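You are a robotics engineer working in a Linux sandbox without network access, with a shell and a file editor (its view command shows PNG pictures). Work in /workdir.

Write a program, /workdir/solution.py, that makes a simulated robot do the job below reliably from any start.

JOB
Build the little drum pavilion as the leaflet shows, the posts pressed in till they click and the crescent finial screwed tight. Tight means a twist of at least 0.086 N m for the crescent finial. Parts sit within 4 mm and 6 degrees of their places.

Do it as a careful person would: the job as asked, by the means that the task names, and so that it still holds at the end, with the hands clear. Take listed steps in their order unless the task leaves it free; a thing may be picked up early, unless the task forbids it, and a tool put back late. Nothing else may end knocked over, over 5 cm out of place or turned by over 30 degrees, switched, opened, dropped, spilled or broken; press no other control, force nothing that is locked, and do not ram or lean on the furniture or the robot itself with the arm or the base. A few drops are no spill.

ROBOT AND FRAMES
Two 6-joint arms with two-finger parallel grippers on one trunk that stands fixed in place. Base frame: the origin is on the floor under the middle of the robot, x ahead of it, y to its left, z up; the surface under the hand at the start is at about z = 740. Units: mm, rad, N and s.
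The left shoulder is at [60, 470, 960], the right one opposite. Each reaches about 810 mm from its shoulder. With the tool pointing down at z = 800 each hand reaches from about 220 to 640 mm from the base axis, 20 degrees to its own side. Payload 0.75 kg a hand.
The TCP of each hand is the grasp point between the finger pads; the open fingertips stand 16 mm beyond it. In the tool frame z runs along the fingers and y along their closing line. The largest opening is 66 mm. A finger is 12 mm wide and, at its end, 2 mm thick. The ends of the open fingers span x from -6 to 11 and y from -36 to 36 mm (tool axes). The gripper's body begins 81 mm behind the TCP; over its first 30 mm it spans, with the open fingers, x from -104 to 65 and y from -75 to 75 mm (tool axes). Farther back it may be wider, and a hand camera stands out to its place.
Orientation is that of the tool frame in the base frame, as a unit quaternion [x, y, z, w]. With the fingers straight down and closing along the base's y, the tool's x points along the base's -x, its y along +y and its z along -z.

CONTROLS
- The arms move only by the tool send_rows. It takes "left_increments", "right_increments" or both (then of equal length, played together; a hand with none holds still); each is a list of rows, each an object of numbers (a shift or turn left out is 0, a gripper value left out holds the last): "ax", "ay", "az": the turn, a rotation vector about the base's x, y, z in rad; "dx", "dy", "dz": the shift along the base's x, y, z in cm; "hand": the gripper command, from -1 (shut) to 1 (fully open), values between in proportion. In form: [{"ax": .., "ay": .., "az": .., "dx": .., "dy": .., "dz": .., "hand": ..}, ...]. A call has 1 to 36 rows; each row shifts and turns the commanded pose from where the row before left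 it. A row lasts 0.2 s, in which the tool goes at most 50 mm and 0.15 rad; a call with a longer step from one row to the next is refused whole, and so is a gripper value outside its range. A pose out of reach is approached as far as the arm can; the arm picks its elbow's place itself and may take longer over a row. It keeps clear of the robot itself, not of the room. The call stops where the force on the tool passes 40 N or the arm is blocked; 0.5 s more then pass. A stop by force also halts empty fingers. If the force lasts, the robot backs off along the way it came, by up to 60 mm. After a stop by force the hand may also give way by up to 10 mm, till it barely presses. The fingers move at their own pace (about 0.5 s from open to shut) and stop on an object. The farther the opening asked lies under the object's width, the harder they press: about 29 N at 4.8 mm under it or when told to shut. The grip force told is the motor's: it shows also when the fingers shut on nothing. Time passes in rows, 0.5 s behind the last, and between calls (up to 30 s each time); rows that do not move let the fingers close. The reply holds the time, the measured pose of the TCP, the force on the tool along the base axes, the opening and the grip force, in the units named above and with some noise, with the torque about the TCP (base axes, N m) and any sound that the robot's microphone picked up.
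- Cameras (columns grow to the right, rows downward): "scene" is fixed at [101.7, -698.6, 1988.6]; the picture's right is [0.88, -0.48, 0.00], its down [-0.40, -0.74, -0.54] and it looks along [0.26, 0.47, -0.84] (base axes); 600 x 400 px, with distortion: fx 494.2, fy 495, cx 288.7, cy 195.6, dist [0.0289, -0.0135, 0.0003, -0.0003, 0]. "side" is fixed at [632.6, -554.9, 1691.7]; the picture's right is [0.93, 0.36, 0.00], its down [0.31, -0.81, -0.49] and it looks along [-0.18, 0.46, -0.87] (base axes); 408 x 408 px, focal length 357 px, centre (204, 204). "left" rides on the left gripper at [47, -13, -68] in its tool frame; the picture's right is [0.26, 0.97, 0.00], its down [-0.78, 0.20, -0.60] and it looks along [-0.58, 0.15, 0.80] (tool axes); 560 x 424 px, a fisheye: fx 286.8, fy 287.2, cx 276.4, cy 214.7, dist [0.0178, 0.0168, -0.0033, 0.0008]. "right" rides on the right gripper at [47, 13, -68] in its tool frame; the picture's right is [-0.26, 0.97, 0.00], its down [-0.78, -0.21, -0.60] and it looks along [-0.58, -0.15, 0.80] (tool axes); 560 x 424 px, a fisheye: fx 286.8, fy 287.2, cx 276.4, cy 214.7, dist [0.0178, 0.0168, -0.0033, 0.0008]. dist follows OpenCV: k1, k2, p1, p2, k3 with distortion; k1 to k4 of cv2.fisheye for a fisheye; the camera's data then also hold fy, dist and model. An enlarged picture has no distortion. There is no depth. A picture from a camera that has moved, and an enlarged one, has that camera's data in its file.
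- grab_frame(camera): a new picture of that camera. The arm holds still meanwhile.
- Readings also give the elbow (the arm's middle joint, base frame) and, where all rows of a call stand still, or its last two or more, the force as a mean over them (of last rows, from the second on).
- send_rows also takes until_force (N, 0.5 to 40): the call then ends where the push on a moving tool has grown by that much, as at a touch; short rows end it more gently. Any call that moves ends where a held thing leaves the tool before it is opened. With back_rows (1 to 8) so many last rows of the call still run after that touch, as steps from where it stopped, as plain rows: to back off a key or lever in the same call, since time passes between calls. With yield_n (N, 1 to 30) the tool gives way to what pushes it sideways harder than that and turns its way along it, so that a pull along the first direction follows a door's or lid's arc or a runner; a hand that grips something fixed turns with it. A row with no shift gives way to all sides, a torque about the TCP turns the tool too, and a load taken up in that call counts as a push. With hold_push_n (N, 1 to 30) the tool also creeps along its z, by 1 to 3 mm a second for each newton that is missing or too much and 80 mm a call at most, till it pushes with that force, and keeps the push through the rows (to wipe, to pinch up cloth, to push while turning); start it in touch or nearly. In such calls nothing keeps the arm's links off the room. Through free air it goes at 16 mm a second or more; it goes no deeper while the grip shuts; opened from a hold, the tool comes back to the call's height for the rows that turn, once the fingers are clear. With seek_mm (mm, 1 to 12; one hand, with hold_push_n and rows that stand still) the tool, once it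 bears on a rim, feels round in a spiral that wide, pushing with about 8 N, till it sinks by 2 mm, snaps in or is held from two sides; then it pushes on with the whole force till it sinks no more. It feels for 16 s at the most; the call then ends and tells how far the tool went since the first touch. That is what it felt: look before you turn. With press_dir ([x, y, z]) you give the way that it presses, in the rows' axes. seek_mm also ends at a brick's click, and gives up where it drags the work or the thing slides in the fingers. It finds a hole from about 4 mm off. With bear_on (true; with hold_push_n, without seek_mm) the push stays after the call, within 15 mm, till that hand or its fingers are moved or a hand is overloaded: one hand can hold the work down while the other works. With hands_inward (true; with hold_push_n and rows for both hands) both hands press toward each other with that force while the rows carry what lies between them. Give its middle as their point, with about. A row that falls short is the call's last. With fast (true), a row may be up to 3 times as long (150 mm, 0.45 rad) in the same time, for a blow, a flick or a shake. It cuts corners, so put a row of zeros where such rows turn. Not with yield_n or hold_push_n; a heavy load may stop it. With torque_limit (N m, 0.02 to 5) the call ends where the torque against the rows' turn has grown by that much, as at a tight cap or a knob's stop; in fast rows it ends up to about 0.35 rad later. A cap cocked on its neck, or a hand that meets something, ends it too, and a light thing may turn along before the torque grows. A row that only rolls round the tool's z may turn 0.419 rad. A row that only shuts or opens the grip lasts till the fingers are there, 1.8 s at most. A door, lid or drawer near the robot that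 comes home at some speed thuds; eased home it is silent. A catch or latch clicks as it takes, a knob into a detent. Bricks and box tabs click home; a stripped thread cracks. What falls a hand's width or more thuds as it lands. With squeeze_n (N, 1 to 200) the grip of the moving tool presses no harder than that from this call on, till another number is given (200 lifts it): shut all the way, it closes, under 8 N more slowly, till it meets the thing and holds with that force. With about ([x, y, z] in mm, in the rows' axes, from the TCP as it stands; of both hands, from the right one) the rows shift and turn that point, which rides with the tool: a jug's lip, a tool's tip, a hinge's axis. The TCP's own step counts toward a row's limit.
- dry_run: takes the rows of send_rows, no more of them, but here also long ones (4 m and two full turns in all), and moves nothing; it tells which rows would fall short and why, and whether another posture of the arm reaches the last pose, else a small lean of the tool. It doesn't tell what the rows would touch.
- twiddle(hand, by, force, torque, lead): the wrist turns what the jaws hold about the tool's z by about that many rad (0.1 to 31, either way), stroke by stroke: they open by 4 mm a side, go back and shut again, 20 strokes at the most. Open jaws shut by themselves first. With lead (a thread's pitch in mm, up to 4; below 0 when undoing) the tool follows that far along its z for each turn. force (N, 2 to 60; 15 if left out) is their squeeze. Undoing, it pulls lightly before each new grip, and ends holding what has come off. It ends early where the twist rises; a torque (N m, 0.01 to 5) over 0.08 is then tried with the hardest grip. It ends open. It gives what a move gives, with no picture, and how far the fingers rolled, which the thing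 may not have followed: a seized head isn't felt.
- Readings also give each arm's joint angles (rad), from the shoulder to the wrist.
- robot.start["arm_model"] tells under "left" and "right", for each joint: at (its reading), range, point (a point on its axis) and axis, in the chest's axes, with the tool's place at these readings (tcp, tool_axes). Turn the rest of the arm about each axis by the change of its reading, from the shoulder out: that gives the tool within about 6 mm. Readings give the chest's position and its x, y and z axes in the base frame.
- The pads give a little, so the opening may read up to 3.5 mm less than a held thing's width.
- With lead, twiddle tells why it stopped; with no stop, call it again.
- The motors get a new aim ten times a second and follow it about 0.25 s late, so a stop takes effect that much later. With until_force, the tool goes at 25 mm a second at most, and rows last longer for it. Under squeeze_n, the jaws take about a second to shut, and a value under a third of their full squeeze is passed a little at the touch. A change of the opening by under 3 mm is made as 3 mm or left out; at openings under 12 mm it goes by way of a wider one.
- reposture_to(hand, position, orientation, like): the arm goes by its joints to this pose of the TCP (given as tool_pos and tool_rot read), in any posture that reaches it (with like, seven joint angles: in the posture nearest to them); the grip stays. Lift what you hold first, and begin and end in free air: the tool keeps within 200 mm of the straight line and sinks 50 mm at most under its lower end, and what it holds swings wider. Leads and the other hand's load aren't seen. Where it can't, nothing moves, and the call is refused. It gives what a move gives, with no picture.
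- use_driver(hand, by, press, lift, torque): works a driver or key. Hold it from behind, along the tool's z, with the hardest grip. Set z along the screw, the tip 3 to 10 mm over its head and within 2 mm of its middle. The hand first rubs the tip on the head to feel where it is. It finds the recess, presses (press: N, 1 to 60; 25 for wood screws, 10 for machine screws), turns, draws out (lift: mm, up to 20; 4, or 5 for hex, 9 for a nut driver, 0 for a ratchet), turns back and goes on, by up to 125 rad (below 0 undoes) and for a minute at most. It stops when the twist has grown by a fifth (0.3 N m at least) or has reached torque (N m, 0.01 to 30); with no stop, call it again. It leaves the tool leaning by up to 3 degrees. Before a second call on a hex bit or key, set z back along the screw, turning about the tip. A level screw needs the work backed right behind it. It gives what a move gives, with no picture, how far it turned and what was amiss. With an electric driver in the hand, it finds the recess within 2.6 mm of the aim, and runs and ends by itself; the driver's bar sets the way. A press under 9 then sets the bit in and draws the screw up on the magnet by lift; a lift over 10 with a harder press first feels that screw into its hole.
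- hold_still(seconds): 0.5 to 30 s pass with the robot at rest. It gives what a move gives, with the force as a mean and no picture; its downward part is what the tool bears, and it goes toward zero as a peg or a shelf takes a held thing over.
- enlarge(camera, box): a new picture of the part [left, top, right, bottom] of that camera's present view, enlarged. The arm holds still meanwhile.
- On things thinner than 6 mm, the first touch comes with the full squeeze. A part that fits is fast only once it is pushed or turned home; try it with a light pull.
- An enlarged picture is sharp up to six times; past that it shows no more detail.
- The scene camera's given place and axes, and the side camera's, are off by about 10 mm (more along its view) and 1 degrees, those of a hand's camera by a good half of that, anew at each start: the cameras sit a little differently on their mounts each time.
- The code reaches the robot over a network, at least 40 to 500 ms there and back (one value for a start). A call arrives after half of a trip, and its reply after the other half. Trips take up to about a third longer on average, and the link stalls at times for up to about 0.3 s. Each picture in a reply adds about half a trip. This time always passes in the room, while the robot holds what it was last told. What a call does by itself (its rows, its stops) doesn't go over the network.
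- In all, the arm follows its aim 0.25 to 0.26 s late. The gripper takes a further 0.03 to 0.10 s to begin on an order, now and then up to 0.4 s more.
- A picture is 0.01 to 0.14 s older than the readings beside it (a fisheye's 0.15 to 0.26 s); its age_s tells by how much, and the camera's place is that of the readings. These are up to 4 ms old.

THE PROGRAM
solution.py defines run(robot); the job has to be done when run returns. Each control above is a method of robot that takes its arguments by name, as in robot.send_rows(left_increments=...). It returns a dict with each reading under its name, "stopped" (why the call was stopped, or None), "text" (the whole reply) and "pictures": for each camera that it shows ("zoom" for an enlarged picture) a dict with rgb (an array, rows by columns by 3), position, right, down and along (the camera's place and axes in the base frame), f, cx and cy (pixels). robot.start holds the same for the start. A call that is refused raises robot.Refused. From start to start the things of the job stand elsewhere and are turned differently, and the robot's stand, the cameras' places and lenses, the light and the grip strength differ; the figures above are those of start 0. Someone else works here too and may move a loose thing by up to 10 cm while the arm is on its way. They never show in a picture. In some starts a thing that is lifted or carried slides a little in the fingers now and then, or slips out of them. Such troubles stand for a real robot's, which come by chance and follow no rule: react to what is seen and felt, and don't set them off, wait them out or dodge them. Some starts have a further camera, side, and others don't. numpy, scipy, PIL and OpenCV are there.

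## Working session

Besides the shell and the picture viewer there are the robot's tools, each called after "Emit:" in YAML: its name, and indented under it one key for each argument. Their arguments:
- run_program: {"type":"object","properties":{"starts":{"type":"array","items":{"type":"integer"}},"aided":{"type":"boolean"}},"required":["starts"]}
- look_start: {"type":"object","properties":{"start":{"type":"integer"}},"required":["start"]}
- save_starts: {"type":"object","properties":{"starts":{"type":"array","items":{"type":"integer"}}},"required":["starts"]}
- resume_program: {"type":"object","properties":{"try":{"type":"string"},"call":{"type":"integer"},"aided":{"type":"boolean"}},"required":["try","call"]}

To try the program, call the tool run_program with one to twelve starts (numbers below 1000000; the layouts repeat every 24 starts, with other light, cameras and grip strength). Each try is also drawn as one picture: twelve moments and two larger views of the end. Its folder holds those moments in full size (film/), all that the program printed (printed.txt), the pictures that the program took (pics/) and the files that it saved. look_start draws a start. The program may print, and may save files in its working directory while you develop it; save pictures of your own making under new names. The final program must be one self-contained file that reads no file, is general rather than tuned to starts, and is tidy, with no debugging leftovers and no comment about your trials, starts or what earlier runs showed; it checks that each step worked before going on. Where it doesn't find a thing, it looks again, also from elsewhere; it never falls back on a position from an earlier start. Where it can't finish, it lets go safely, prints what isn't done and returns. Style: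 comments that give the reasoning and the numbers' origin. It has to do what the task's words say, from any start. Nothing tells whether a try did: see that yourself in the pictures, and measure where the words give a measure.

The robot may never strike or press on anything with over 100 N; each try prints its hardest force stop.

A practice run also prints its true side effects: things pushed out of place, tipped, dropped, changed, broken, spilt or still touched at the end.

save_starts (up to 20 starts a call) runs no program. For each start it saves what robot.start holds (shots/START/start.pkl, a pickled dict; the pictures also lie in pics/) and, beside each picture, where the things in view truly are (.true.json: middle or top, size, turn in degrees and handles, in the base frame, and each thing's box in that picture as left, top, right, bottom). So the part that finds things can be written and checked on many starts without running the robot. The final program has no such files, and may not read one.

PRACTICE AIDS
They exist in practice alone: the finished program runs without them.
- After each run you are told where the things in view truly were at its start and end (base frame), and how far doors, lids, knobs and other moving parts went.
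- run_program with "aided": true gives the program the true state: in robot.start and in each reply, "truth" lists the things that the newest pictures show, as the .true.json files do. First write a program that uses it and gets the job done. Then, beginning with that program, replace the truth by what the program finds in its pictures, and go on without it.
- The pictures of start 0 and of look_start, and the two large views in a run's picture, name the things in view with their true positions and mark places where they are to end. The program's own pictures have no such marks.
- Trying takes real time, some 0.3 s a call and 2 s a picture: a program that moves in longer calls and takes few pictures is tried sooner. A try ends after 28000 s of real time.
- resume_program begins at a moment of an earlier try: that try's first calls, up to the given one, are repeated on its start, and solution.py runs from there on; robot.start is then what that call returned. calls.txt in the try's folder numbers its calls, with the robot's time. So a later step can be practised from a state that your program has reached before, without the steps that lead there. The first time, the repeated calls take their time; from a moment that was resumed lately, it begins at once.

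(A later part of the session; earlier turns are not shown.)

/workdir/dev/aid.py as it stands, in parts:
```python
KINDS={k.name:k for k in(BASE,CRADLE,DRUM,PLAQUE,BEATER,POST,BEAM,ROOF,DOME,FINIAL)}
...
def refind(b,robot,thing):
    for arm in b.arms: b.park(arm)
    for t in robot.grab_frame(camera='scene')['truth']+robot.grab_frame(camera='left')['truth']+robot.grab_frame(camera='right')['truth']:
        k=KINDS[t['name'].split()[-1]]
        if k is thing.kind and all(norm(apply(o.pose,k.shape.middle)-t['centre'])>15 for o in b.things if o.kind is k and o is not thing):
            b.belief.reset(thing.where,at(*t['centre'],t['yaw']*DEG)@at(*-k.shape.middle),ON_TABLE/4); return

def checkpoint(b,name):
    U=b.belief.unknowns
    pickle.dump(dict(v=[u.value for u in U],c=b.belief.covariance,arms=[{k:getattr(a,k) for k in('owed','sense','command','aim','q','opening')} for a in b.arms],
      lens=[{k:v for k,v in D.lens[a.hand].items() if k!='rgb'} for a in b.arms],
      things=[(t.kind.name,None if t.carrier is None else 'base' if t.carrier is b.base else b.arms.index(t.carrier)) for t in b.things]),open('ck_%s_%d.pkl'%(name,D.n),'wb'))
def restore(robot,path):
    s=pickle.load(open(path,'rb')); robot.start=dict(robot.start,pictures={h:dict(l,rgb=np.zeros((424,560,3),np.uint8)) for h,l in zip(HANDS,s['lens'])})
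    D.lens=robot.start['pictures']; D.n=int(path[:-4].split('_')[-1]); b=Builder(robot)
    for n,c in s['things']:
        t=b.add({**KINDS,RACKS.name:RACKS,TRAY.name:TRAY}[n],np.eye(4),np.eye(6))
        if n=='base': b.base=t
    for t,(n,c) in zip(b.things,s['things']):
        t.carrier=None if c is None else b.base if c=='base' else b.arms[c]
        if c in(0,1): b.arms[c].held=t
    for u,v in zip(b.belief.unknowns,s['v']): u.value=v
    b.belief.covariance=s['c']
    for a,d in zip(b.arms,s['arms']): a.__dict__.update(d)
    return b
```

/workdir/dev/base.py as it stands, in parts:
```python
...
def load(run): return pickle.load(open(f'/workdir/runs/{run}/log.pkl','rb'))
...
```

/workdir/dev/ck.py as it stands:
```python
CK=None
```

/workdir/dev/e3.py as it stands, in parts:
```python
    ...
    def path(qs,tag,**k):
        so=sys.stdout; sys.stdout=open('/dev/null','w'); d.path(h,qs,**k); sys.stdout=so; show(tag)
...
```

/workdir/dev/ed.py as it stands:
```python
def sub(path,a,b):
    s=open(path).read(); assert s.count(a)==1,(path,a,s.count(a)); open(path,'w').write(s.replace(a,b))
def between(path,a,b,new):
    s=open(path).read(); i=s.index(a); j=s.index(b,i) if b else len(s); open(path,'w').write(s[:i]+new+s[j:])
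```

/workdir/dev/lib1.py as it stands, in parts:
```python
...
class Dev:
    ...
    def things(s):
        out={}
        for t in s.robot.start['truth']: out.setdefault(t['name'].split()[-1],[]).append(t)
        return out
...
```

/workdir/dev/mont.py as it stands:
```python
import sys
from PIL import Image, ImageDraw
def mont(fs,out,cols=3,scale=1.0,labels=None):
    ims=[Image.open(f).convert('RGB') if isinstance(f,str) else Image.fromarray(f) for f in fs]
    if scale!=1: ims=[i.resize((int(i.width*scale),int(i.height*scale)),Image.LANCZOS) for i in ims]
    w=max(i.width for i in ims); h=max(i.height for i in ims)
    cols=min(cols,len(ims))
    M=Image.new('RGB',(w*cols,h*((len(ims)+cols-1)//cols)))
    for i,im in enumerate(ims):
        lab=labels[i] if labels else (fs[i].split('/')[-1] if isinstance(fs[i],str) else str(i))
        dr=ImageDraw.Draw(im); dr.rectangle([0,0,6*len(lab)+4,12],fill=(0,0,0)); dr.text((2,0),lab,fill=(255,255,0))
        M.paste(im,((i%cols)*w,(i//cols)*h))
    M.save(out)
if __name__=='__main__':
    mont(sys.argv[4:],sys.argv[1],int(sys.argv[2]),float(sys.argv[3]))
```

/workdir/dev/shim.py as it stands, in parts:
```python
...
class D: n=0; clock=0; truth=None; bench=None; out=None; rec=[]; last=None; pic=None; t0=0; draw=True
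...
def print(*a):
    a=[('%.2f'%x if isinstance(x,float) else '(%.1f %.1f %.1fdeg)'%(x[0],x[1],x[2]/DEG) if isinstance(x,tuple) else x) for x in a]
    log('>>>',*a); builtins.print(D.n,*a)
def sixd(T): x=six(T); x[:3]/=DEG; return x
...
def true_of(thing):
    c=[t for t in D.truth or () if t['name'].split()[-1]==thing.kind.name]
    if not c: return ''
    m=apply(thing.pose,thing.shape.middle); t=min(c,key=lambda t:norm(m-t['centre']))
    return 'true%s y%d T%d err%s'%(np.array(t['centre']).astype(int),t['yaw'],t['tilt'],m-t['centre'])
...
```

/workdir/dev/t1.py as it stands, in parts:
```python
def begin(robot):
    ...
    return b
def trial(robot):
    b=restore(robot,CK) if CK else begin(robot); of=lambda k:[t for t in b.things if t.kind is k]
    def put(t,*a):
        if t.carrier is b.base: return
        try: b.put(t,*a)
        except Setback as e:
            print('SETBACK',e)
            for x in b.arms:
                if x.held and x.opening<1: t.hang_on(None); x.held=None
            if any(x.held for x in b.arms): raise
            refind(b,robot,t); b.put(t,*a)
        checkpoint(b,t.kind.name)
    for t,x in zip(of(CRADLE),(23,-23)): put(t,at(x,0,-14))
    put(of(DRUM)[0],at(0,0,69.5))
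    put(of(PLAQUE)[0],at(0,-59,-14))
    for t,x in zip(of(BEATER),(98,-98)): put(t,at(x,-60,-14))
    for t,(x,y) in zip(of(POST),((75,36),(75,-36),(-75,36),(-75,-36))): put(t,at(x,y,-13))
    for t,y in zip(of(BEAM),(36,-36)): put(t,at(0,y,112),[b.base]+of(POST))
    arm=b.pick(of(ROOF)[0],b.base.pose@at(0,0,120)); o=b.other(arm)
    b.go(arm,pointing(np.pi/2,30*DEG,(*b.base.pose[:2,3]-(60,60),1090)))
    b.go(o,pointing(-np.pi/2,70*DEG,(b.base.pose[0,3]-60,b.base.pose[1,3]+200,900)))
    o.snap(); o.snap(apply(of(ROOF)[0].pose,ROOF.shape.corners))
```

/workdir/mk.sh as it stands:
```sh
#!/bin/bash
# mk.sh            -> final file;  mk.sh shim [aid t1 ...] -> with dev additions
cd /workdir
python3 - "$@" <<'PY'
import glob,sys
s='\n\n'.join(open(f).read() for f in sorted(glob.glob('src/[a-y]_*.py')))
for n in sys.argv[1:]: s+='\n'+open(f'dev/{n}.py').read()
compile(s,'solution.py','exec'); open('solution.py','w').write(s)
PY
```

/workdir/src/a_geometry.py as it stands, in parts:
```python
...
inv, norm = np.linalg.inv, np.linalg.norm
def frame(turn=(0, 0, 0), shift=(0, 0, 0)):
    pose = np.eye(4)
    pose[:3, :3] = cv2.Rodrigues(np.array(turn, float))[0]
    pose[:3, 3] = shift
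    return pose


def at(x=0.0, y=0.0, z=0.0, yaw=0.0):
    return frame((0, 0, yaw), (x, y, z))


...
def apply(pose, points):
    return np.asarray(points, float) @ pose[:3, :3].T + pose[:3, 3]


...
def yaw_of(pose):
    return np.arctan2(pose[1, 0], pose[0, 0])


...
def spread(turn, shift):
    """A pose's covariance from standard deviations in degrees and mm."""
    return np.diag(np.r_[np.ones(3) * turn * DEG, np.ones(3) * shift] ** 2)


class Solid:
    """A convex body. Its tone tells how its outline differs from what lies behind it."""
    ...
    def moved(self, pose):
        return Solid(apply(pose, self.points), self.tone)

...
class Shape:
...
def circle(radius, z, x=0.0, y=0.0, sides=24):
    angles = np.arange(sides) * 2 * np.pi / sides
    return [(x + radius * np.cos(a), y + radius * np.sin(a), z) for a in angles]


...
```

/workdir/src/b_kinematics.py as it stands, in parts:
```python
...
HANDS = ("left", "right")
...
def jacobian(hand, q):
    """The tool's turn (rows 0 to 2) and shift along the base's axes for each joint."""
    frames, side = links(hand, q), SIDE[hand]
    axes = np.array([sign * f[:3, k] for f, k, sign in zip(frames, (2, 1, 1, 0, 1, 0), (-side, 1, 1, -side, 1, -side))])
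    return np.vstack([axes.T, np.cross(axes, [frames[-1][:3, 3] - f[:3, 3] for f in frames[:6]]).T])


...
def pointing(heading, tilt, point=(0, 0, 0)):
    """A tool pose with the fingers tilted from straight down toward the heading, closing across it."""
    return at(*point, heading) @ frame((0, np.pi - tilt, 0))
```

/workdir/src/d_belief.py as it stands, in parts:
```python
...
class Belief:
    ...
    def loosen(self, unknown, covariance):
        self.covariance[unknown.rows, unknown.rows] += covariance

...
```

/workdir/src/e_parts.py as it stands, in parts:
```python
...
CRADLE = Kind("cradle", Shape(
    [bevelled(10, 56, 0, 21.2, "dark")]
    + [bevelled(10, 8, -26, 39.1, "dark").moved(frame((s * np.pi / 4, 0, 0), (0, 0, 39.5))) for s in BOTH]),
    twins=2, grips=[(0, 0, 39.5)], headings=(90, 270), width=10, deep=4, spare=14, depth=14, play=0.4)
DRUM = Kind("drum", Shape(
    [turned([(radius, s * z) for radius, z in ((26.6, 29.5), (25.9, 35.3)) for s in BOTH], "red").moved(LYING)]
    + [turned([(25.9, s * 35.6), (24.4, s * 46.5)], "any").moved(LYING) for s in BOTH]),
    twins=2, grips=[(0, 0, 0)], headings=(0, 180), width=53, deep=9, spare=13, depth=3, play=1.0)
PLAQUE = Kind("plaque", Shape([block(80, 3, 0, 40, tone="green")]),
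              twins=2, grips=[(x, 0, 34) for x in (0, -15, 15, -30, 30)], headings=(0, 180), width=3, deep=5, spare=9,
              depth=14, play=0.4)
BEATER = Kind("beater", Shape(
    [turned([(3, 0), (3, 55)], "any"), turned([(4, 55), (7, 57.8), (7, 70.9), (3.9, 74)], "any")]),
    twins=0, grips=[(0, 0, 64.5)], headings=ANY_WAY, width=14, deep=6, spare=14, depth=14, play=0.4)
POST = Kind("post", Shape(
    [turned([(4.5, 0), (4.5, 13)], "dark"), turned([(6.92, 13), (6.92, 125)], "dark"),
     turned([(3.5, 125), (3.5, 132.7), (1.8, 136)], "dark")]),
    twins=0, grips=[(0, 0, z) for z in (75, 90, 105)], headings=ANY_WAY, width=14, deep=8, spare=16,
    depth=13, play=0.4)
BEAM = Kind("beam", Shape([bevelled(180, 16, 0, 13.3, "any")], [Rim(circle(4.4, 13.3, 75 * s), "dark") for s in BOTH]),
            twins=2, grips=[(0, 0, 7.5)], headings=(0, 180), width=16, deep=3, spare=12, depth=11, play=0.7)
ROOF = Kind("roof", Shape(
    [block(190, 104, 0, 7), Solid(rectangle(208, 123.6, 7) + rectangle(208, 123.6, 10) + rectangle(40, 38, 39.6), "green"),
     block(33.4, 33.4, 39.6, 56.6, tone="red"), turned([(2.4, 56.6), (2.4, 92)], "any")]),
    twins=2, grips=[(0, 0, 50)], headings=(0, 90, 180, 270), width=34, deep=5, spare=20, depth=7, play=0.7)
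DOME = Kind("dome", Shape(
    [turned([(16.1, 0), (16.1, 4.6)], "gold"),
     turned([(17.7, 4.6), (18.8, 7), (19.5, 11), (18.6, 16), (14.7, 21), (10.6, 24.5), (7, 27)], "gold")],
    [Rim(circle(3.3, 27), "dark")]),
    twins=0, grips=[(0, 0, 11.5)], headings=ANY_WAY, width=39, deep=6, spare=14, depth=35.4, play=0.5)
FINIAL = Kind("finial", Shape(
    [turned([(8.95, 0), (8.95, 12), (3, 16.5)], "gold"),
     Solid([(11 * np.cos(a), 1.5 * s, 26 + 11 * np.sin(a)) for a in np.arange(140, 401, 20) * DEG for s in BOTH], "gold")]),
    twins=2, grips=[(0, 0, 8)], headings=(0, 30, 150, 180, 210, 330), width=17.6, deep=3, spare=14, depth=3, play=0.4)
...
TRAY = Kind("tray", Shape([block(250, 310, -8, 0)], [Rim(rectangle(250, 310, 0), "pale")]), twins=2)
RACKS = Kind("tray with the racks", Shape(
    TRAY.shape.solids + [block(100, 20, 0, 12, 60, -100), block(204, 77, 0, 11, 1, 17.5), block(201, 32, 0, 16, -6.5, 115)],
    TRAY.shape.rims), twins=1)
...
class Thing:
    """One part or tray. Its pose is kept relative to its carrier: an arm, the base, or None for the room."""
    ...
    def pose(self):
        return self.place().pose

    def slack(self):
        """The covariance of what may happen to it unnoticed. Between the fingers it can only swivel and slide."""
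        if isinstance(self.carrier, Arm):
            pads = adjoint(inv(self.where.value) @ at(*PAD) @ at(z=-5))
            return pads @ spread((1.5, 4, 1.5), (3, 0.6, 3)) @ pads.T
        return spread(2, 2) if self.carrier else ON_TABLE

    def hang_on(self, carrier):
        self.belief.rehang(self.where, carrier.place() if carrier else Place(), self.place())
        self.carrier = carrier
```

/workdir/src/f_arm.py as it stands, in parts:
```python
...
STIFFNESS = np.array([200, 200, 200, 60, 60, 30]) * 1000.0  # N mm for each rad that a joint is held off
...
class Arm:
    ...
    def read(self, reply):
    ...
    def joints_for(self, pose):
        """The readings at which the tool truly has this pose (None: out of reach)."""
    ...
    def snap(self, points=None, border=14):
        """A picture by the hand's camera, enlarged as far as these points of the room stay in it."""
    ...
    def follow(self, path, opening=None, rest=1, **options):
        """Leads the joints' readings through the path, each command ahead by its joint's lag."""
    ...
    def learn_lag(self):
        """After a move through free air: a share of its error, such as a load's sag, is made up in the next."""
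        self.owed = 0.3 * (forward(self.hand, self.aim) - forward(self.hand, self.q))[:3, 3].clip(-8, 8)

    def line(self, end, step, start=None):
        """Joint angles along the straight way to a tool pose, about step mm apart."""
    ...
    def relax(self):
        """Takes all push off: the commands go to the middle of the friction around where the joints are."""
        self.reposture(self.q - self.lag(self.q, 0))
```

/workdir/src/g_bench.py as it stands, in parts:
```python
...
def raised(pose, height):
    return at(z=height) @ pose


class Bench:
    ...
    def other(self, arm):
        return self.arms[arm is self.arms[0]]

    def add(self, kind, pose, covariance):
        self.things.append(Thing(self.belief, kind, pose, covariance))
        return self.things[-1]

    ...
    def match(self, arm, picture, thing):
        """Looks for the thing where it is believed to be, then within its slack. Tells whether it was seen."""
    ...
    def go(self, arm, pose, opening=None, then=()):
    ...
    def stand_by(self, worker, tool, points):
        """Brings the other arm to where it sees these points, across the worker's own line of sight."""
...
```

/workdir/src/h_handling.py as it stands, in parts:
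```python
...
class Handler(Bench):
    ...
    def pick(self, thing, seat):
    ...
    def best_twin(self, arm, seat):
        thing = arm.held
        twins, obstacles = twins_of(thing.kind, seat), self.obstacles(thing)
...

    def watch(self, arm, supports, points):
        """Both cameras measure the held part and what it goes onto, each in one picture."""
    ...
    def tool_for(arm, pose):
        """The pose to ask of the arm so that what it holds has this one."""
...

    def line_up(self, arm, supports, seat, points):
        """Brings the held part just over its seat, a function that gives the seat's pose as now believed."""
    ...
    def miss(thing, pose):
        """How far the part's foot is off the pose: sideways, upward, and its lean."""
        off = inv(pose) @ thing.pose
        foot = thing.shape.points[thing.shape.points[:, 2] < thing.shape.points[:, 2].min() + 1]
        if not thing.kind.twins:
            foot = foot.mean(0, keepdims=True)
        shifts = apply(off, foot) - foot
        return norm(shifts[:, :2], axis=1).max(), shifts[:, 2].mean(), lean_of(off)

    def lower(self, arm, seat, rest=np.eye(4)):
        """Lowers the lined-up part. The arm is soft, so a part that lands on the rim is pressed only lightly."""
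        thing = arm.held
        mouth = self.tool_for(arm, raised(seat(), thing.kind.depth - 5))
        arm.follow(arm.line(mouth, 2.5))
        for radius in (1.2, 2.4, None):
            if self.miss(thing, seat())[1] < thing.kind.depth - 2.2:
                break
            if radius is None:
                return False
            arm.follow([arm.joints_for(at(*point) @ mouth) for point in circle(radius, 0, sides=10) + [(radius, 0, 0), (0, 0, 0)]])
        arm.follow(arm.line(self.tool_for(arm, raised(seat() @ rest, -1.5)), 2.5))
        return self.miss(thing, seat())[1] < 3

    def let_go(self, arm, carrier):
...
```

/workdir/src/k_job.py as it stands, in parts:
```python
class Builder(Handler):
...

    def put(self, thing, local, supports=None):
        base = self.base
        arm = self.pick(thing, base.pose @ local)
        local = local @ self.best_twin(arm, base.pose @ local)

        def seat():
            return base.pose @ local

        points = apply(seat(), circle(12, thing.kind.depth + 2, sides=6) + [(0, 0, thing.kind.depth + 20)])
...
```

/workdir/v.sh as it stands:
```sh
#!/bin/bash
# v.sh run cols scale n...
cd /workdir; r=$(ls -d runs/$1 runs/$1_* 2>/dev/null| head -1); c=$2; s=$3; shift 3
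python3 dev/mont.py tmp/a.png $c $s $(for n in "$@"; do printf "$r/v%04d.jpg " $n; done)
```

```bash
cd /workdir && cat > tmp/e.py <<'EOF'
exec(open('dev/ed.py').read())
between('src/k_job.py','    def put(',None,'''    def bring(self, thing, carrier, local, sights):
        """Picks the part up and holds it over its seat, with the other arm looking on."""
        arm = self.pick(thing, carrier.pose @ local)
        local = local @ self.best_twin(arm, carrier.pose @ local)
        over = self.tool_for(arm, raised(carrier.pose @ local, thing.kind.depth))
        self.stand_by(arm, over, apply(carrier.pose, sights))
        self.go(arm, raised(over, 20))
        return arm, local

    def put(self, thing, carrier, local, sights=None):
        if sights is None:
            sights = apply(local, circle(12, thing.kind.depth + 2, sides=6) + [(0, 0, thing.kind.depth + 20)])
        arm, local = self.bring(thing, carrier, local, sights)

        def seat():
            return carrier.pose @ local

        points = apply(carrier.pose, sights)
        for attempt in range(3):
            self.line_up(arm, [carrier], seat, points)
            if thing.kind is FINIAL:
                return arm, local
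            aside = {BEATER: (2.5, 2.5, 0), PLAQUE: (0, -2, 0)}.get(thing.kind, (0, 0, 0))
            done = self.lower(arm, seat, carrier.pose[:3, :3] @ aside)
            self.belief.loosen(carrier.where, carrier.slack() / 100)
            self.watch(arm, [carrier], points)
            print(thing.kind.name, 'lowered', done, self.miss(thing, seat()))
            if self.miss(thing, seat())[1] < 3:
                break
            arm.follow(arm.line(raised(arm.pose, 9), 4))
        if thing.kind is POST:
            q = arm.joints_for(raised(seat(), -0.5) @ inv(thing.where.value))
            for force in (6, 9, 12, 15, 18):
                arm.follow([q + jacobian(arm.hand, q)[5] * -force / STIFFNESS], rest=2)
                if 'snap' in arm.text or self.miss(thing, seat())[1] < -3:
                    break
            arm.relax()
            self.watch(arm, [carrier], points)
            print(thing.kind.name, 'pressed', force, self.miss(thing, seat()))
        self.let_go(arm, carrier)
        for eye in (arm, self.other(arm)):
            picture = eye.snap(np.vstack([points, apply(thing.pose, thing.shape.corners)]))
            self.match(eye, picture, carrier)
            self.match(eye, picture, thing)
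        print(thing.kind.name, 'left', self.miss(thing, seat()), sixd(thing.where.value))
        if thing.kind is POST:
            self.merge(thing, local)

    def merge(self, thing, local):
        base = self.base
        base.shape = Shape(base.shape.solids + [solid.moved(local) for solid in thing.shape.solids], base.shape.rims)
        self.things.remove(thing)
''')
sub('src/h_handling.py','shifts[:, 2].mean(), lean_of','shifts[:, 2].max(), lean_of')
sub('src/h_handling.py','def lower(self, arm, seat, rest=np.eye(4)):','def lower(self, arm, seat, aside):')
sub('src/h_handling.py','''        arm.follow(arm.line(self.tool_for(arm, raised(seat() @ rest, -1.5)), 2.5))
''','''        near, home = (self.tool_for(arm, at(*aside) @ raised(seat(), height)) for height in (min(3, thing.kind.depth - 4), -1.8))
        arm.follow(arm.line(near, 2.5) + arm.line(home, 2.5, near))
''')
between('dev/aid.py','def checkpoint',None,'''def checkpoint(b,name):
    U=b.belief.unknowns; C=b.arms+b.things
    pickle.dump(dict(v=[u.value for u in U],c=b.belief.covariance,arms=[{k:getattr(a,k) for k in('owed','sense','command','aim','q','opening')} for a in b.arms],
      lens=[{k:v for k,v in D.lens[a.hand].items() if k!='rgb'} for a in b.arms],
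      things2=[(t.kind.name,U.index(t.where),None if t.carrier is None else C.index(t.carrier),[(s.points,s.tone) for s in t.shape.solids[len(t.kind.shape.solids):]]) for t in b.things]),open('ck_%s_%d.pkl'%(name,D.n),'wb'))
def restore(robot,path):
    s=pickle.load(open(path,'rb')); robot.start=dict(robot.start,pictures={h:dict(l,rgb=np.zeros((424,560,3),np.uint8)) for h,l in zip(HANDS,s['lens'])})
    D.lens=robot.start['pictures']; D.n=int(path[:-4].split('_')[-1]); b=Builder(robot)
    while len(b.belief.unknowns)<len(s['v']): b.belief.add(np.eye(4),np.eye(6))
    T=s.get('things2') or [(n,8+i,None if c is None else 2+[x[0] for x in s['things']].index('base') if c=='base' else c,[]) for i,(n,c) in enumerate(s['things'])]
    for n,u,c,extra in T:
        t=Thing.__new__(Thing); t.belief=b.belief; t.kind={**KINDS,RACKS.name:RACKS,TRAY.name:TRAY}[n]; t.shape=t.kind.shape; t.where=b.belief.unknowns[u]; b.things.append(t)
        if extra: t.shape=Shape(t.shape.solids+[Solid(*e) for e in extra],t.shape.rims)
        if n=='base': b.base=t
    for t,(n,u,c,extra) in zip(b.things,T):
        t.carrier=None if c is None else (b.arms+b.things)[c]
        if c in(0,1): b.arms[c].held=t
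    for u,v in zip(b.belief.unknowns,s['v']): u.value=v
    b.belief.covariance=s['c']
    for a,d in zip(b.arms,s['arms']): a.__dict__.update(d)
    return b
''')
between('dev/t1.py','def trial',None,'''POSTS=((75,36),(75,-36),(-75,36),(-75,-36))
def trial(robot):
    b=restore(robot,CK) if CK else begin(robot); of=lambda k:[t for t in b.things if t.kind is k]; base=b.base
    def put(t,*a):
        if t.carrier in b.things: return
        try: r=b.put(t,*a)
        except Setback as e:
            print('SETBACK',e)
            for x in b.arms:
                if x.held and x.opening<1: t.hang_on(None); x.held=None
            if any(x.held for x in b.arms): raise
            refind(b,robot,t); r=b.put(t,*a)
        checkpoint(b,t.kind.name); return r
    for t,x in zip(of(CRADLE),(23,-23)): put(t,base,at(x,0,-14))
    put(of(DRUM)[0],base,at(0,0,69.5))
    put(of(PLAQUE)[0],base,at(0,-59,-14))
    for t,x in zip(of(BEATER),(98,-98)): put(t,base,at(x,-60,-14))
    for t,(x,y) in zip(of(POST)[::-1],POSTS[::-1]):
        if t.carrier is base: b.merge(t,at(x,y,-13))
    for t,(x,y) in zip(of(POST),POSTS[4-len(of(POST)):]): put(t,base,at(x,y,-13))
    for t,y in zip(of(BEAM),(36,-36)): put(t,base,at(0,y,112),[(x,y,z) for x in(84,-84) for z in (3,125,130)])
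    roof=of(ROOF)[0]
    put(roof,base,at(0,0,118.3),[(x,y,z) for x in(92,-92) for y in (46,-46) for z in (3,110)])
    top=circle(26,42,sides=4)+[(0,0,94),(0,0,98),(0,0,102)]
    put(of(DOME)[0],roof,at(0,0,56.6),top)
    f=of(FINIAL)[0]; arm,local=put(f,roof,at(0,0,89),top)
    for a in b.arms: a.snap(apply(roof.pose,[(0,0,80),(0,0,130)]))
''')
open('dev/ck.py','w').write("CK='/workdir/runs/015_start8/ck_post_316.pkl'\n")
EOF
python3 tmp/e.py && ./mk.sh shim aid ck t1
```

```text
(no output)
```

Emit:
resume_program:
  try: "015_start8"
  call: 316
  aided: true

```text
start 8: the program ran to its end; ended at 781 s after 108 calls; force stops 0; side effects: bedug dome is still touched; picture: runs/018_start8/film.png
truly, at the start (base frame, mm): drum stand base middle [390.0, -5.0, 753.0], turned -18.0 degrees; drum cradle middle [465.0, 387.0, 783.0], turned -89.0 degrees; drum cradle middle [466.0, 327.0, 783.0], turned -89.0 degrees; little drum middle [316.0, 403.0, 774.0], turned 23.0 degrees; front plaque middle [351.0, 239.0, 768.0], turned -89.0 degrees; drum beater middle [468.0, 262.0, 785.0], turned -89.0 degrees; drum beater middle [469.0, 212.0, 785.0], turned -89.0 degrees; roof beam middle [303.0, -277.0, 754.0], turned -89.0 degrees; roof beam middle [355.0, -276.0, 754.0], turned -89.0 degrees; little roof middle [518.0, -273.0, 794.0], turned -89.0 degrees; little dome middle [418.0, -236.0, 761.0], turned 6.0 degrees; dark post middle [562.0, 394.0, 819.0], turned -89.0 degrees; dark post middle [564.0, 339.0, 819.0], turned -89.0 degrees; dark post middle [565.0, 284.0, 819.0], turned -89.0 degrees; dark post middle [566.0, 229.0, 819.0], turned -89.0 degrees; crescent finial middle [404.0, -297.0, 765.0], turned 45.0 degrees
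truly, at the end (base frame, mm): drum stand base middle [358.0, -3.0, 753.0], turned -91.0 degrees; drum cradle middle [358.0, 19.0, 787.0], turned -91.0 degrees; drum cradle middle [358.0, -26.0, 787.0], turned -91.0 degrees; little drum middle [358.0, -3.0, 835.0], turned -91.0 degrees; front plaque middle [298.0, -2.0, 772.0], turned -91.0 degrees; drum beater middle [303.0, 92.0, 789.0], turned -106.0 degrees; drum beater middle [299.0, -102.0, 789.0], turned -136.0 degrees; roof beam middle [393.0, -4.0, 884.0], turned 89.0 degrees; roof beam middle [322.0, -2.0, 884.0], turned -91.0 degrees; little roof middle [357.0, -3.0, 930.0], turned -91.0 degrees; little dome middle [418.0, -236.0, 762.0], turned 7.0 degrees; dark post middle [323.0, 72.0, 821.0], turned -137.0 degrees; dark post middle [395.0, 71.0, 821.0], turned -134.0 degrees; dark post middle [320.0, -78.0, 821.0], turned 180.0 degrees; dark post middle [392.0, -79.0, 821.0], turned -151.0 degrees; crescent finial middle [404.0, -297.0, 765.0], turned 45.0 degrees
338 beam lowered True (0.2 0.0 0.2deg)
342 beam left (0.6 0.1 0.7deg) [   0.1   -1.1 -179.8    0.2   35.7  111.9]
368 beam lowered True (1.0 0.1 0.1deg)
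372 beam left (0.7 0.0 0.3deg) [ -0.3   0.1  -0.1  -0.6 -36.1 111.9]
394 roof lowered True (0.6 -0.3 0.2deg)
398 roof left (0.8 -0.6 0.1deg) [ -0.1   0.1   0.1   0.6  -0.1 117.5]
408 SETBACK the fingers didn't close on the dome
424  "solution.py", line 1307, in run | File "solution.py", line 1392, in trial | File "solution.py", line 1379, in put | File "solution.py", line 1207, in put | File "solution.py", line 1197, in bring | File "solution.py", line 1089, in pick | <run_path>.Setback: the fingers didn't close on the dome |
```

```bash
cd /workdir && grep -v "^    err" runs/018_start8/out.txt | sed -n '/^#373/,$p' | cut -c1-190 | head -75; ./v.sh 018 4 0.7 386 387 397 398 402 404 406 420
```

```text
#373 t683 r reposture/relax 0 p [322.7  -3.5 937.9] F [1.9 2.3 0.6] M [-0.08, -0.03, 0.03] o 27.7 0.0  
#374 t692 r go/pick 26 p [ 520.0 -285.2  851.8] F [2.3 0.1 2.8] M [-0.09, 0.19, 0.09] o 53.8 0.1  
  v375 r roof ok 0.99/200/1.5 d [ 0.5  0.0 -0.0 -0.1 -0.7  0.1] true[ 518 -273  794] y-89 T0 err[ 0.2 -0.1  0.0]
#376 t694 r pick/bring 4 p [ 517.3 -278.7  830.0] F [1.4 0.4 2.0] M [-0.02, 0.2, 0.0] o 53.8 0.1  
  v377 r roof ok 0.96/174/0.4 d [ 0.1  0.0 -0.0  0.1 -0.2 -0.2] true[ 518 -273  794] y-89 T0 err[ 0.2 -0.1 -0.0]
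#378 t696 r pick/bring 4 p [ 516.2 -273.9  808.1] F [ 0.2 -1.2  1.3] M [-0.1, 0.18, 0.08] o 53.8 0.1  
  v379 r roof ok 0.99/132/0.5 d [-0.0 -0.0  0.0 -0.3 -0.5 -0.2] true[ 518 -273  794] y-89 T0 err[ 0.1 -0.1 -0.0]
#380 t698 r pick/bring 2 p [ 516.2 -273.0  807.3] F [-0.3 -0.5  2.4] M [-0.06, 0.16, 0.08] o 53.8 0.1  
  v381 r roof ok 0.98/130/0.4 d [-0.0  0.0  0.1 -0.3 -0.2 -0.1] true[ 518 -273  794] y-89 T0 err[ 0.1 -0.0 -0.0]
#382 t700 r set_opening/pick 1 p [ 516.2 -272.4  807.0] F [2.1 0.1 5.0] M [-0.28, 0.15, 0.07] o 33.2 33.0  
#383 t703 r pick/bring 8 p [ 514.9 -273.1  828.8] F [-0.1  0.2 -5.1] M [0.1, -0.2, -0.09] o 33.2 32.6  
#384 t708 l go/stand_by 18 p [270.2 194.4 970.3] F [ 4.7 -3.0 -0.2] M [0.11, 0.03, -0.13] o 65.5 0.0  
#385 t714 r go/bring 20 p [358.1  -4.1 969.0] F [5.3 7.8 0.5] M [-0.18, 0.07, 0.03] o 33.2 33.0  
  v386 r base NO 0.00/0/0.0 0.00/0/0.0 d [-0.0  0.0 -0.0  0.0  0.0  0.0] true[358  -3 753] y-91 T0 err[-0.2 -0.0 61.5]
  v386 r roof ok 0.95/228/0.4 d [ 0.1  0.2  0.2 -0.6 -0.2  0.1] true[356  -4 958] y-91 T0 err[ 0.2 -0.1 -0.1]
  v387 l base ok 0.96/178/0.7 d [ 0.2 -0.1  0.1  0.7  1.3  1.2] true[358  -3 753] y-91 T0 err[-0.2 -0.1 61.5]
  v387 l roof ok 0.73/184/0.6 0.72/182/0.3 d [-0.0  0.2  0.0  0.0  0.4 -0.3] true[356  -4 958] y-91 T0 err[ 0.5 -0.2 -0.3]
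      miss 1.6 16.0 [ 0.3  0.2  0.1  1.0 -1.0 15.4]
#388 t718 r line_up/put 6 p [359.2  -3.4 950.8] F [-0.9 -0.2  0.3] M [-0.13, 0.09, 0.02] o 33.2 33.3  
  v389 r base NO 0.00/0/0.0 0.00/0/0.0 d [-0.0 -0.0 -0.0 -0.0 -0.0  0.0] true[358  -3 753] y-91 T0 err[-0.2 -0.1 61.5]
  v389 r roof ok 0.95/215/0.3 d [-0.0  0.0 -0.0 -0.0 -0.0  0.0] true[357  -4 939] y-91 T0 err[0.5 0.6 0.7]
  v390 l base ok 0.96/153/1.7 d [-0.2  0.1  0.3 -1.0  0.1 -1.0] true[358  -3 753] y-91 T0 err[-0.2 -0.1 61.5]
  v390 l roof ok 0.85/115/0.8 0.86/117/0.4 d [-0.1  0.0  0.1  0.3  0.1 -0.8] true[357  -4 939] y-91 T0 err[ 0.6  0.4 -0.1]
      miss 0.8 -3.0 [ 0.0 -0.2 -0.1  0.7 -0.1 -3.4]
#391 t722 r lower/put 6 p [359.4  -3.6 943.6] F [0.6 1.2 0.6] M [-0.19, 0.1, 0.03] o 33.2 33.2  
      miss 1.1 2.4 [ 0.1 -0.3 -0.2  0.8  0.1  1.9]
#392 t724 r lower/put 5 p [358.8  -3.3 941.3] F [0.9 1.1 8.1] M [-0.34, 0.28, 0.09] o 33.2 33.0  
      miss 1.0 0.0 [-0.1  0.2  0.2  0.0 -0.6 -0.3]
  v393 r base NO 0.00/0/0.0 0.00/0/0.0 d [-0.0  0.0 -0.0 -0.0  0.0  0.0] true[358  -3 753] y-91 T0 err[-0.2 -0.0 61.5]
  v393 r roof ok 0.95/208/0.6 d [-0.0 -0.1 -0.0 -0.0 -0.0 -0.1] true[357  -3 930] y-91 T0 err[ 0.2 -0.1 -0.0]
  v394 l base ok 0.96/159/0.4 d [-0.0 -0.0 -0.0  0.3  0.0  0.1] true[358  -3 753] y-91 T0 err[-0.1 -0.1 61.5]
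  v394 l roof ok 0.88/124/0.7 d [-0.0  0.1 -0.1  0.3  0.5 -0.4] true[357  -3 930] y-91 T0 err[ 0.6 -0.3 -0.4]
      miss 0.6 -0.3 [-0.1  0.2  0.2  0.2 -0.2 -0.7]
>>> roof lowered True (0.6 -0.3 0.2deg)
      miss 0.6 -0.3 [-0.1  0.2  0.2  0.2 -0.2 -0.7]
#395 t726 r set_opening/let_go 1 p [359.2  -3.7 939.0] F [-2.2 -0.7  1.0] M [0.02, 0.11, 0.01] o 54.1 0.0  
#396 t729 r let_go/put 9 p [360.0 -14.1 981.8] F [ 0.6  0.6 -3.0] M [0.16, -0.12, -0.06] o 54.1 0.1  
  v397 r base NO 0.00/0/0.0 0.00/0/0.0 d [-0.0 -0.0 -0.0 -0.0  0.0  0.0] true[358  -3 753] y-91 T0 err[-0.2 -0.0 61.5]
  v397 r roof ok 0.98/183/0.4 d [ 0.1 -0.2 -0.1  0.7 -0.1  0.2] true[357  -3 930] y-91 T0 err[ 0.4 -0.7 -0.3]
  v398 l base ok 0.95/155/0.4 d [ 0.0  0.0 -0.0  0.2 -0.3 -0.0] true[358  -3 753] y-91 T0 err[-0.2 -0.1 61.5]
  v398 l roof ok 0.84/127/0.7 0.84/128/0.2 d [-0.1  0.1  0.0  0.0  0.2 -0.3] true[357  -3 930] y-91 T0 err[ 0.6 -0.7 -0.5]
      miss 0.8 -0.6 [-0.1  0.1  0.1  0.6 -0.1 -0.8]
>>> roof left (0.8 -0.6 0.1deg) [ -0.1   0.1   0.1   0.6  -0.1 117.5]
#399 t736 r reposture/relax 0 p [360.8 -14.3 985.0] F [3.8 4.4 1.8] M [-0.13, 0.14, 0.01] o 54.1 0.2  
#400 t744 r go/pick 24 p [ 414.8 -247.8  810.4] F [1.9 1.4 2.8] M [-0.13, 0.17, 0.13] o 54.1 0.0  
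  v401 r dome ok 0.94/136/0.4 d [-0.3  0.2  0.2  0.4  0.1  0.1] true[ 418 -236  761] y6 T0 err[0.2 0.2 0.0]
#402 t746 r pick/bring 5 p [ 414.7 -241.9  790.5] F [-4.0 -2.2  1.3] M [-0.1, 0.17, 0.08] o 54.1 0.1  
  v403 r dome ok 0.92/141/0.3 d [-0.0  0.1  0.1  0.2 -0.3  0.1] true[ 418 -236  761] y6 T0 err[0.3 0.1 0.0]
#404 t749 r pick/bring 4 p [ 415.1 -236.0  768.6] F [-3.9 -1.9  2.9] M [-0.06, 0.17, 0.07] o 54.1 0.0  
  v405 r dome ok 0.86/210/0.3 d [-0.1 -0.0 -0.1  0.1  0.0 -0.1] true[ 418 -236  761] y6 T0 err[0.3 0.1 0.0]
#406 t751 r pick/bring 3 p [ 416.4 -236.2  767.5] F [-1.3 -0.3  2.1] M [0.01, 0.01, -0.04] o 54.1 0.0  
  v407 r dome ok 0.88/215/0.3 d [-0.1 -0.0 -0.1  0.1  0.0  0.0] true[ 418 -236  761] y6 T0 err[0.3 0.1 0.0]
#408 t753 r set_opening/pick 1 p [ 416.2 -236.2  767.3] F [-1.4 -0.4  3.0] M [-0.04, -0.02, 0.04] o 34.8 33.2  
>>> SETBACK the fingers didn't close on the dome
#409 t756 l go/park 15 p [ 346.2  299.9 1069.5] F [-4.4  1.4 -3.3] M [-0.09, -0.09, -0.01] o 65.5 0.0  
#410 t761 r go/park 16 p [ 351.9 -303.0 1071.2] F [ 0.5  0.3 -2.4] M [0.16, -0.11, 0.04] o 65.7 0.2  
#414 t767 r reposture/relax 0 p [ 352.2 -303.2 1072.5] F [1.5 1.0 1.1] M [0.0, 0.06, 0.02] o 65.7 0.1  
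#415 t771 r go/pick 14 p [ 413.8 -247.4  811.7] F [1.8 1.2 1.5] M [-0.11, 0.18, 0.11] o 52.6 0.1  
  v416 r dome ok 0.97/140/0.8 d [-0.1  0.1  0.9  0.5 -0.3 -0.1] true[ 418 -236  761] y15 T0 err[0.6 0.1 0.0]
#417 t774 r pick/bring 5 p [ 414.9 -241.5  788.7] F [-4.0 -2.5  1.9] M [-0.08, 0.18, 0.08] o 52.6 0.1  
  v418 r dome ok 0.95/220/0.7 d [-0.1  0.1  0.3 -0.3 -0.3 -0.0] true[ 418 -236  761] y15 T0 err[ 0.6 -0.0  0.0]
#419 t776 r pick/bring 4 p [ 416.0 -236.5  766.9] F [-3.7 -2.9  1.9] M [-0.08, 0.17, 0.05] o 52.6 0.0  
  v420 r dome ok 0.89/218/0.6 d [-0.1  0.1 -0.1 -0.2 -0.2  0.1] true[ 418 -236  761] y15 T0 err[ 0.6 -0.0  0.0]
#421 t778 r pick/bring 3 p [ 415.9 -235.8  766.8] F [ 3.3  2.9 -3.8] M [0.03, 0.14, -0.01] o 52.6 0.1  
  v422 r dome ok 0.89/217/0.5 d [-0.1  0.1 -0.1  0.1 -0.1 -0.0] true[ 418 -236  761] y15 T0 err[ 0.7 -0.0  0.0]
#423 t780 r pick/bring 2 p [ 416.0 -235.8  767.2] F [ 3.2  1.9 -4.0] M [0.07, -0.12, -0.03] o 52.6 0.0  
#424 t781 r set_opening/pick 1 p [ 416.0 -235.0  767.6] F [ 5.0  3.0 -0.6] M [-0.07, 0.17, 0.07] o 34.8 32.7  
Traceback (most recent call last):
  File "solution.py", line 1373, in put
    try: r=b.put(t,*a)
           ~~~~~^^^^^^
  File "solution.py", line 1207, in put
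    arm, local = self.bring(thing, carrier, local, sights)
                 ~~~~~~~~~~^^^^^^^^^^^^^^^^^^^^^^^^^^^^^^^
  File "solution.py", line 1197, in bringTraceback (most recent call last):
  File "/workdir/dev/mont.py", line 15, in <module>
    mont(sys.argv[4:],sys.argv[1],int(sys.argv[2]),float(sys.argv[3]))
    ~~~~^^^^^^^^^^^^^^^^^^^^^^^^^^^^^^^^^^^^^^^^^^^^^^^^^^^^^^^^^^^^^^
  File "/workdir/dev/mont.py", line 4, in mont
    ims=[Image.open(f).convert('RGB') if isinstance(f,str) else Image.fromarray(f) for f in fs]
         ~~~~~~~~~~^^^
FileNotFoundError: [Errno 2] No such file or directory: 'runs/018_start8/v0402.jpg'
```

```bash
cd /workdir && sed -i 's/headings=ANY_WAY, width=39, deep=6, spare=14/headings=ANY_WAY, width=36, deep=6, spare=17/' src/e_parts.py && echo "CK='/workdir/runs/018_start8/ck_roof_398.pkl'" > dev/ck.py && ./mk.sh shim aid ck t1; ./v.sh 018 4 0.6 386 387 397 398
```

```text
(no output)
```

View /workdir/tmp/a.png

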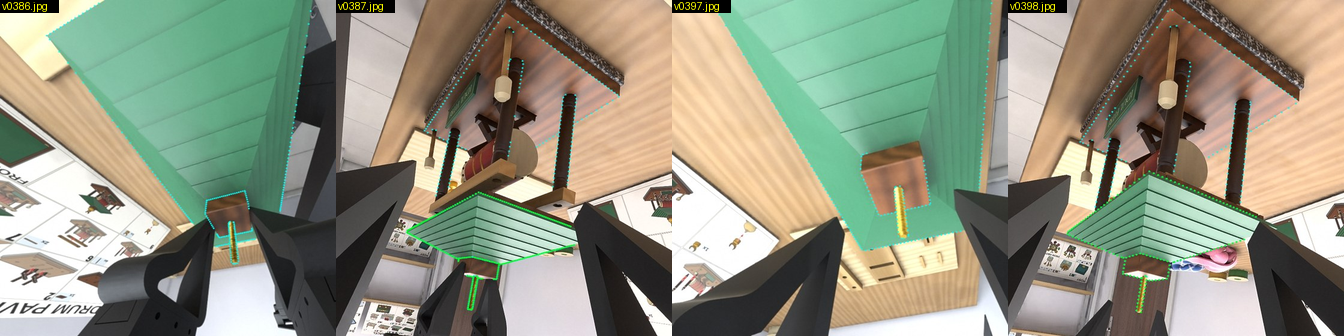

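Emit:
resume_program:
  try: "018_start8"
  call: 398
  aided: true

```text
start 8: the program ran to its end; ended at 814 s after 46 calls; force stops 0; side effects: bedug finial is still touched; picture: runs/019_start8/film.png
truly, at the start (base frame, mm): drum stand base middle [390.0, -5.0, 753.0], turned -18.0 degrees; drum cradle middle [465.0, 387.0, 783.0], turned -89.0 degrees; drum cradle middle [466.0, 327.0, 783.0], turned -89.0 degrees; little drum middle [316.0, 403.0, 774.0], turned 23.0 degrees; front plaque middle [351.0, 239.0, 768.0], turned -89.0 degrees; drum beater middle [468.0, 262.0, 785.0], turned -89.0 degrees; drum beater middle [469.0, 212.0, 785.0], turned -89.0 degrees; roof beam middle [303.0, -277.0, 754.0], turned -89.0 degrees; roof beam middle [355.0, -276.0, 754.0], turned -89.0 degrees; little roof middle [518.0, -273.0, 794.0], turned -89.0 degrees; little dome middle [418.0, -236.0, 761.0], turned 6.0 degrees; dark post middle [562.0, 394.0, 819.0], turned -89.0 degrees; dark post middle [564.0, 339.0, 819.0], turned -89.0 degrees; dark post middle [565.0, 284.0, 819.0], turned -89.0 degrees; dark post middle [566.0, 229.0, 819.0], turned -89.0 degrees; crescent finial middle [404.0, -297.0, 765.0], turned 45.0 degrees
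truly, at the end (base frame, mm): drum stand base middle [358.0, -3.0, 753.0], turned -91.0 degrees; drum cradle middle [358.0, 19.0, 787.0], turned -91.0 degrees; drum cradle middle [358.0, -26.0, 787.0], turned -91.0 degrees; little drum middle [358.0, -3.0, 835.0], turned -91.0 degrees; front plaque middle [298.0, -2.0, 772.0], turned -91.0 degrees; drum beater middle [303.0, 92.0, 789.0], turned -106.0 degrees; drum beater middle [299.0, -102.0, 789.0], turned -136.0 degrees; roof beam middle [393.0, -4.0, 884.0], turned 89.0 degrees; roof beam middle [322.0, -2.0, 884.0], turned -91.0 degrees; little roof middle [357.0, -3.0, 930.0], turned -91.0 degrees; little dome middle [357.0, -4.0, 953.0], turned 25.0 degrees; dark post middle [323.0, 72.0, 821.0], turned -137.0 degrees; dark post middle [395.0, 71.0, 821.0], turned -134.0 degrees; dark post middle [320.0, -78.0, 821.0], turned 180.0 degrees; dark post middle [392.0, -79.0, 821.0], turned -151.0 degrees; crescent finial middle [357.0, -2.0, 1001.0], turned 71.0 degrees
423 dome lowered True (0.4 0.2 0.3deg)
427 dome left (0.5 -0.2 0.4deg) [ -0.5  -0.1 104.7   0.2  -0.4  56.4]
```

```bash
cd /workdir && grep -v "^    err" runs/019_start8/out.txt | sed -n '/^#428/,$p' | cut -c1-190 | head -45; grep "^    err" runs/019_start8/out.txt | tail -1; ls runs/019_start8/*.pkl; ./v.sh 019 4 0.7 441 442 443 444
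```

```text
#428 t785 r reposture/relax 0 p [ 362.5  -11.8 1001.6] F [-0.6 -0.8 -1.5] M [0.12, -0.02, 0.01] o 52.8 0.0  
#429 t791 r go/pick 23 p [ 396.6 -299.6  813.3] F [-5.1 -2.8  0.1] M [0.09, -0.16, 0.05] o 31.9 0.0  
  v430 r finial ok 0.79/127/0.6 0.81/129/0.5 d [ 0.1 -0.0  0.3  0.3 -0.4 -0.6] true[ 404 -297  765] y45 T0 err[ 0.3 -0.0 -0.2]
#431 t794 r pick/bring 5 p [ 400.1 -297.7  790.8] F [-3.6 -2.2  1.9] M [-0.07, 0.19, -0.07] o 31.9 0.1  
  v432 r finial ok 0.83/142/0.3 0.83/142/0.2 d [-0.0 -0.1  0.1 -0.2  0.1 -0.2] true[ 404 -297  765] y45 T0 err[ 0.2 -0.0 -0.2]
#433 t796 r pick/bring 4 p [ 405.1 -296.1  769.8] F [-2.6 -0.5  2.7] M [-0.1, 0.17, -0.07] o 31.9 0.0  
  v434 r finial ok 0.83/153/0.2 0.83/153/0.2 d [-0.0 -0.0 -0.0  0.0 -0.1 -0.1] true[ 404 -297  765] y45 T0 err[ 0.2 -0.1 -0.2]
#435 t798 r set_opening/pick 1 p [ 405.6 -296.1  769.5] F [-4.2 -1.4  2.8] M [-0.05, 0.16, -0.07] o 16.5 33.2  
#436 t801 r pick/bring 8 p [ 405.3 -297.4  794.0] F [ 1.1  0.8 -4.2] M [0.06, -0.17, 0.03] o 16.5 33.1  
#437 t807 r go/bring 20 p [ 357.8   -0.8 1014.7] F [-5.8 -8.7 -3.7] M [0.19, -0.12, -0.01] o 16.5 33.0  
  v438 r roof ok 0.99/166/0.7 d [ 0.1 -0.1 -0.0  0.3 -0.0  0.5] true[357  -3 930] y-91 T0 err[ 0.0  0.1 -0.3]
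  v438 r finial NO 0.26/32/2.4 0.40/49/2.4 d [ 0.0  0.0 -0.0  0.0 -0.0  0.0] true[ 354   -2 1013] y71 T0 err[ 0.7 -0.2 -1.1]
  v439 l roof ok 0.96/164/0.6 d [ 0.0 -0.0 -0.0  0.2 -0.3  0.4] true[357  -3 930] y-91 T0 err[ 0.0  0.1 -0.3]
  v439 l finial ok 0.75/80/0.8 0.77/81/1.0 d [ 0.5  0.8 -0.4 -0.6  0.5 -0.1] true[ 354   -2 1013] y71 T0 err[ 0.3 -0.6 -1.2]
      miss 2.9 14.8 [ 0.8  1.0 -0.3  0.0  2.8 14.7]
#440 t811 r line_up/put 6 p [ 360.5   -0.5 1002.2] F [ 6.6 10.3  2.5] M [-0.15, 0.12, 0.03] o 16.5 33.0  
  v441 r roof ok 0.99/148/0.3 d [ 0.1  0.0 -0.0  0.0  0.1 -0.1] true[357  -3 930] y-91 T0 err[ 0.0  0.1 -0.3]
  v441 r finial NO 0.23/28/0.9 0.30/33/2.1 d [-0.0 -0.0 -0.0  0.0  0.0 -0.0] true[ 357   -2 1001] y71 T1 err[ 0.0 -0.1 -1.4]
  v442 l roof ok 0.98/234/0.3 d [ 0.0  0.0  0.0 -0.1 -0.0  0.2] true[357  -3 930] y-91 T0 err[ 0.0  0.1 -0.3]
  v442 l finial ok 0.81/93/0.8 0.78/87/0.9 d [-0.1  0.2 -0.3 -0.2 -0.1 -0.2] true[ 357   -2 1001] y71 T1 err[ 0.0 -0.3 -1.6]
      miss 0.5 2.3 [-0.1  0.4 -0.3  0.5 -0.1  2.2]
real 1798078088.44 133.85 cpu 18.23
    err [  0.9   8.2 -21.8  -1.3  15.9   0.0] tip [0.2 0.9 2.1] lag [ -0.7  45.3 -20.0   2.2  19.7   1.3] +-+--- q [ 1.02  0.63  0.84 -0.04  1.50 -0.05]
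runs/019_start8/ck_dome_427.pkl
runs/019_start8/ck_finial_442.pkl
runs/019_start8/rec.pkl
```

View /workdir/tmp/a.png

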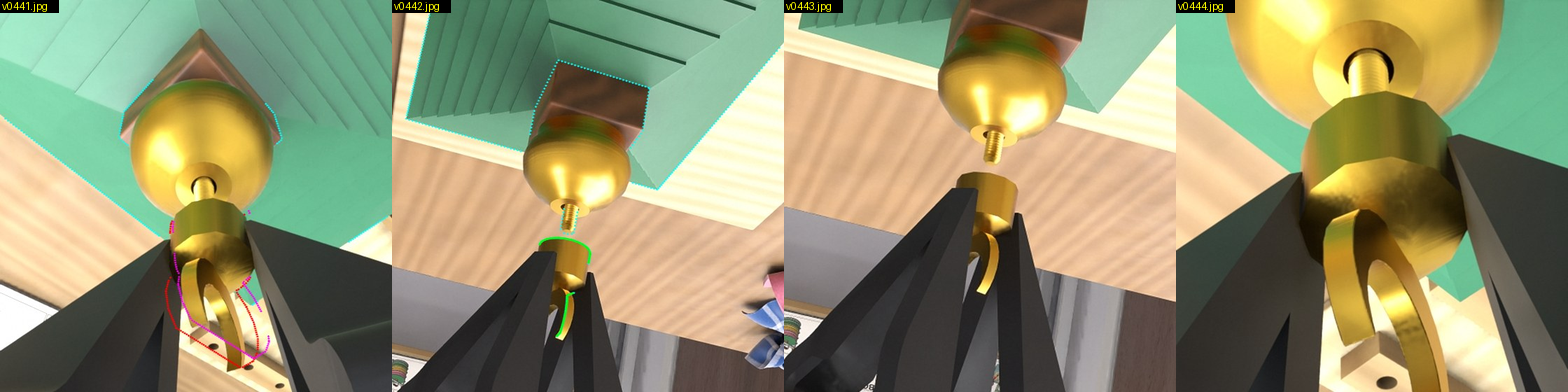

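```bash
cd /workdir && cat > dev/t4.py <<'EOF'
def trial(robot):
    b=restore(robot,CK); of=lambda k:[t for t in b.things if t.kind is k]
    roof=of(ROOF)[0]; f=of(FINIAL)[0]; arm=f.carrier; o=b.other(arm)
    top=apply(roof.pose,circle(26,42,sides=4)+[(0,0,130)])
    yaw=yaw_of(inv(roof.pose)@f.pose)
    def see(tag):
        p=o.snap(top); b.match(o,p,roof); b.belief.loosen(f.where,spread((.5,.5,0 if arm.held else 30),(.3,.3,1.5))); b.match(o,p,f)
        print(tag,sixd(inv(roof.pose)@f.pose),true_of(f),'roof',true_of(roof)[:28])
    arm.follow(arm.line(b.tool_for(arm,roof.pose@at(0,0,86,yaw)),2)); see('low')
    b.let_go(arm,roof); see('free')
    head=yaw_of(arm.pose@frame((0,np.pi,0)))
    def tool(z): return pointing(head,0,apply(roof.pose,(0,0,z+16)))
    z=f.where.value[2,3]+2
    b.go(arm,tool(z+45),30)
    for i in range(2):
        b.match(arm,arm.snap(top),roof); arm.follow(arm.line(tool(z),5)); arm.learn_lag()
    arm.snap(top); o.snap(top); checkpoint(b,'tw')
    for i in range(4):
        r=robot.twiddle(hand=arm.hand,by=6.28,force=10,torque=0.1,lead=0.8); arm.read(r)
        print([l for l in r['text'].split('\n') if not l.startswith(('left_','right_','chest','clock','left joints allow','right joints allow'))],r['stopped'],r['clock'],sorted(k for k in r if not k.startswith(('left','right')))); see('tw')
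EOF
echo "CK='/workdir/runs/019_start8/ck_finial_442.pkl'" > dev/ck.py && ./mk.sh shim aid ck t1 t4
```

```text
(no output)
```

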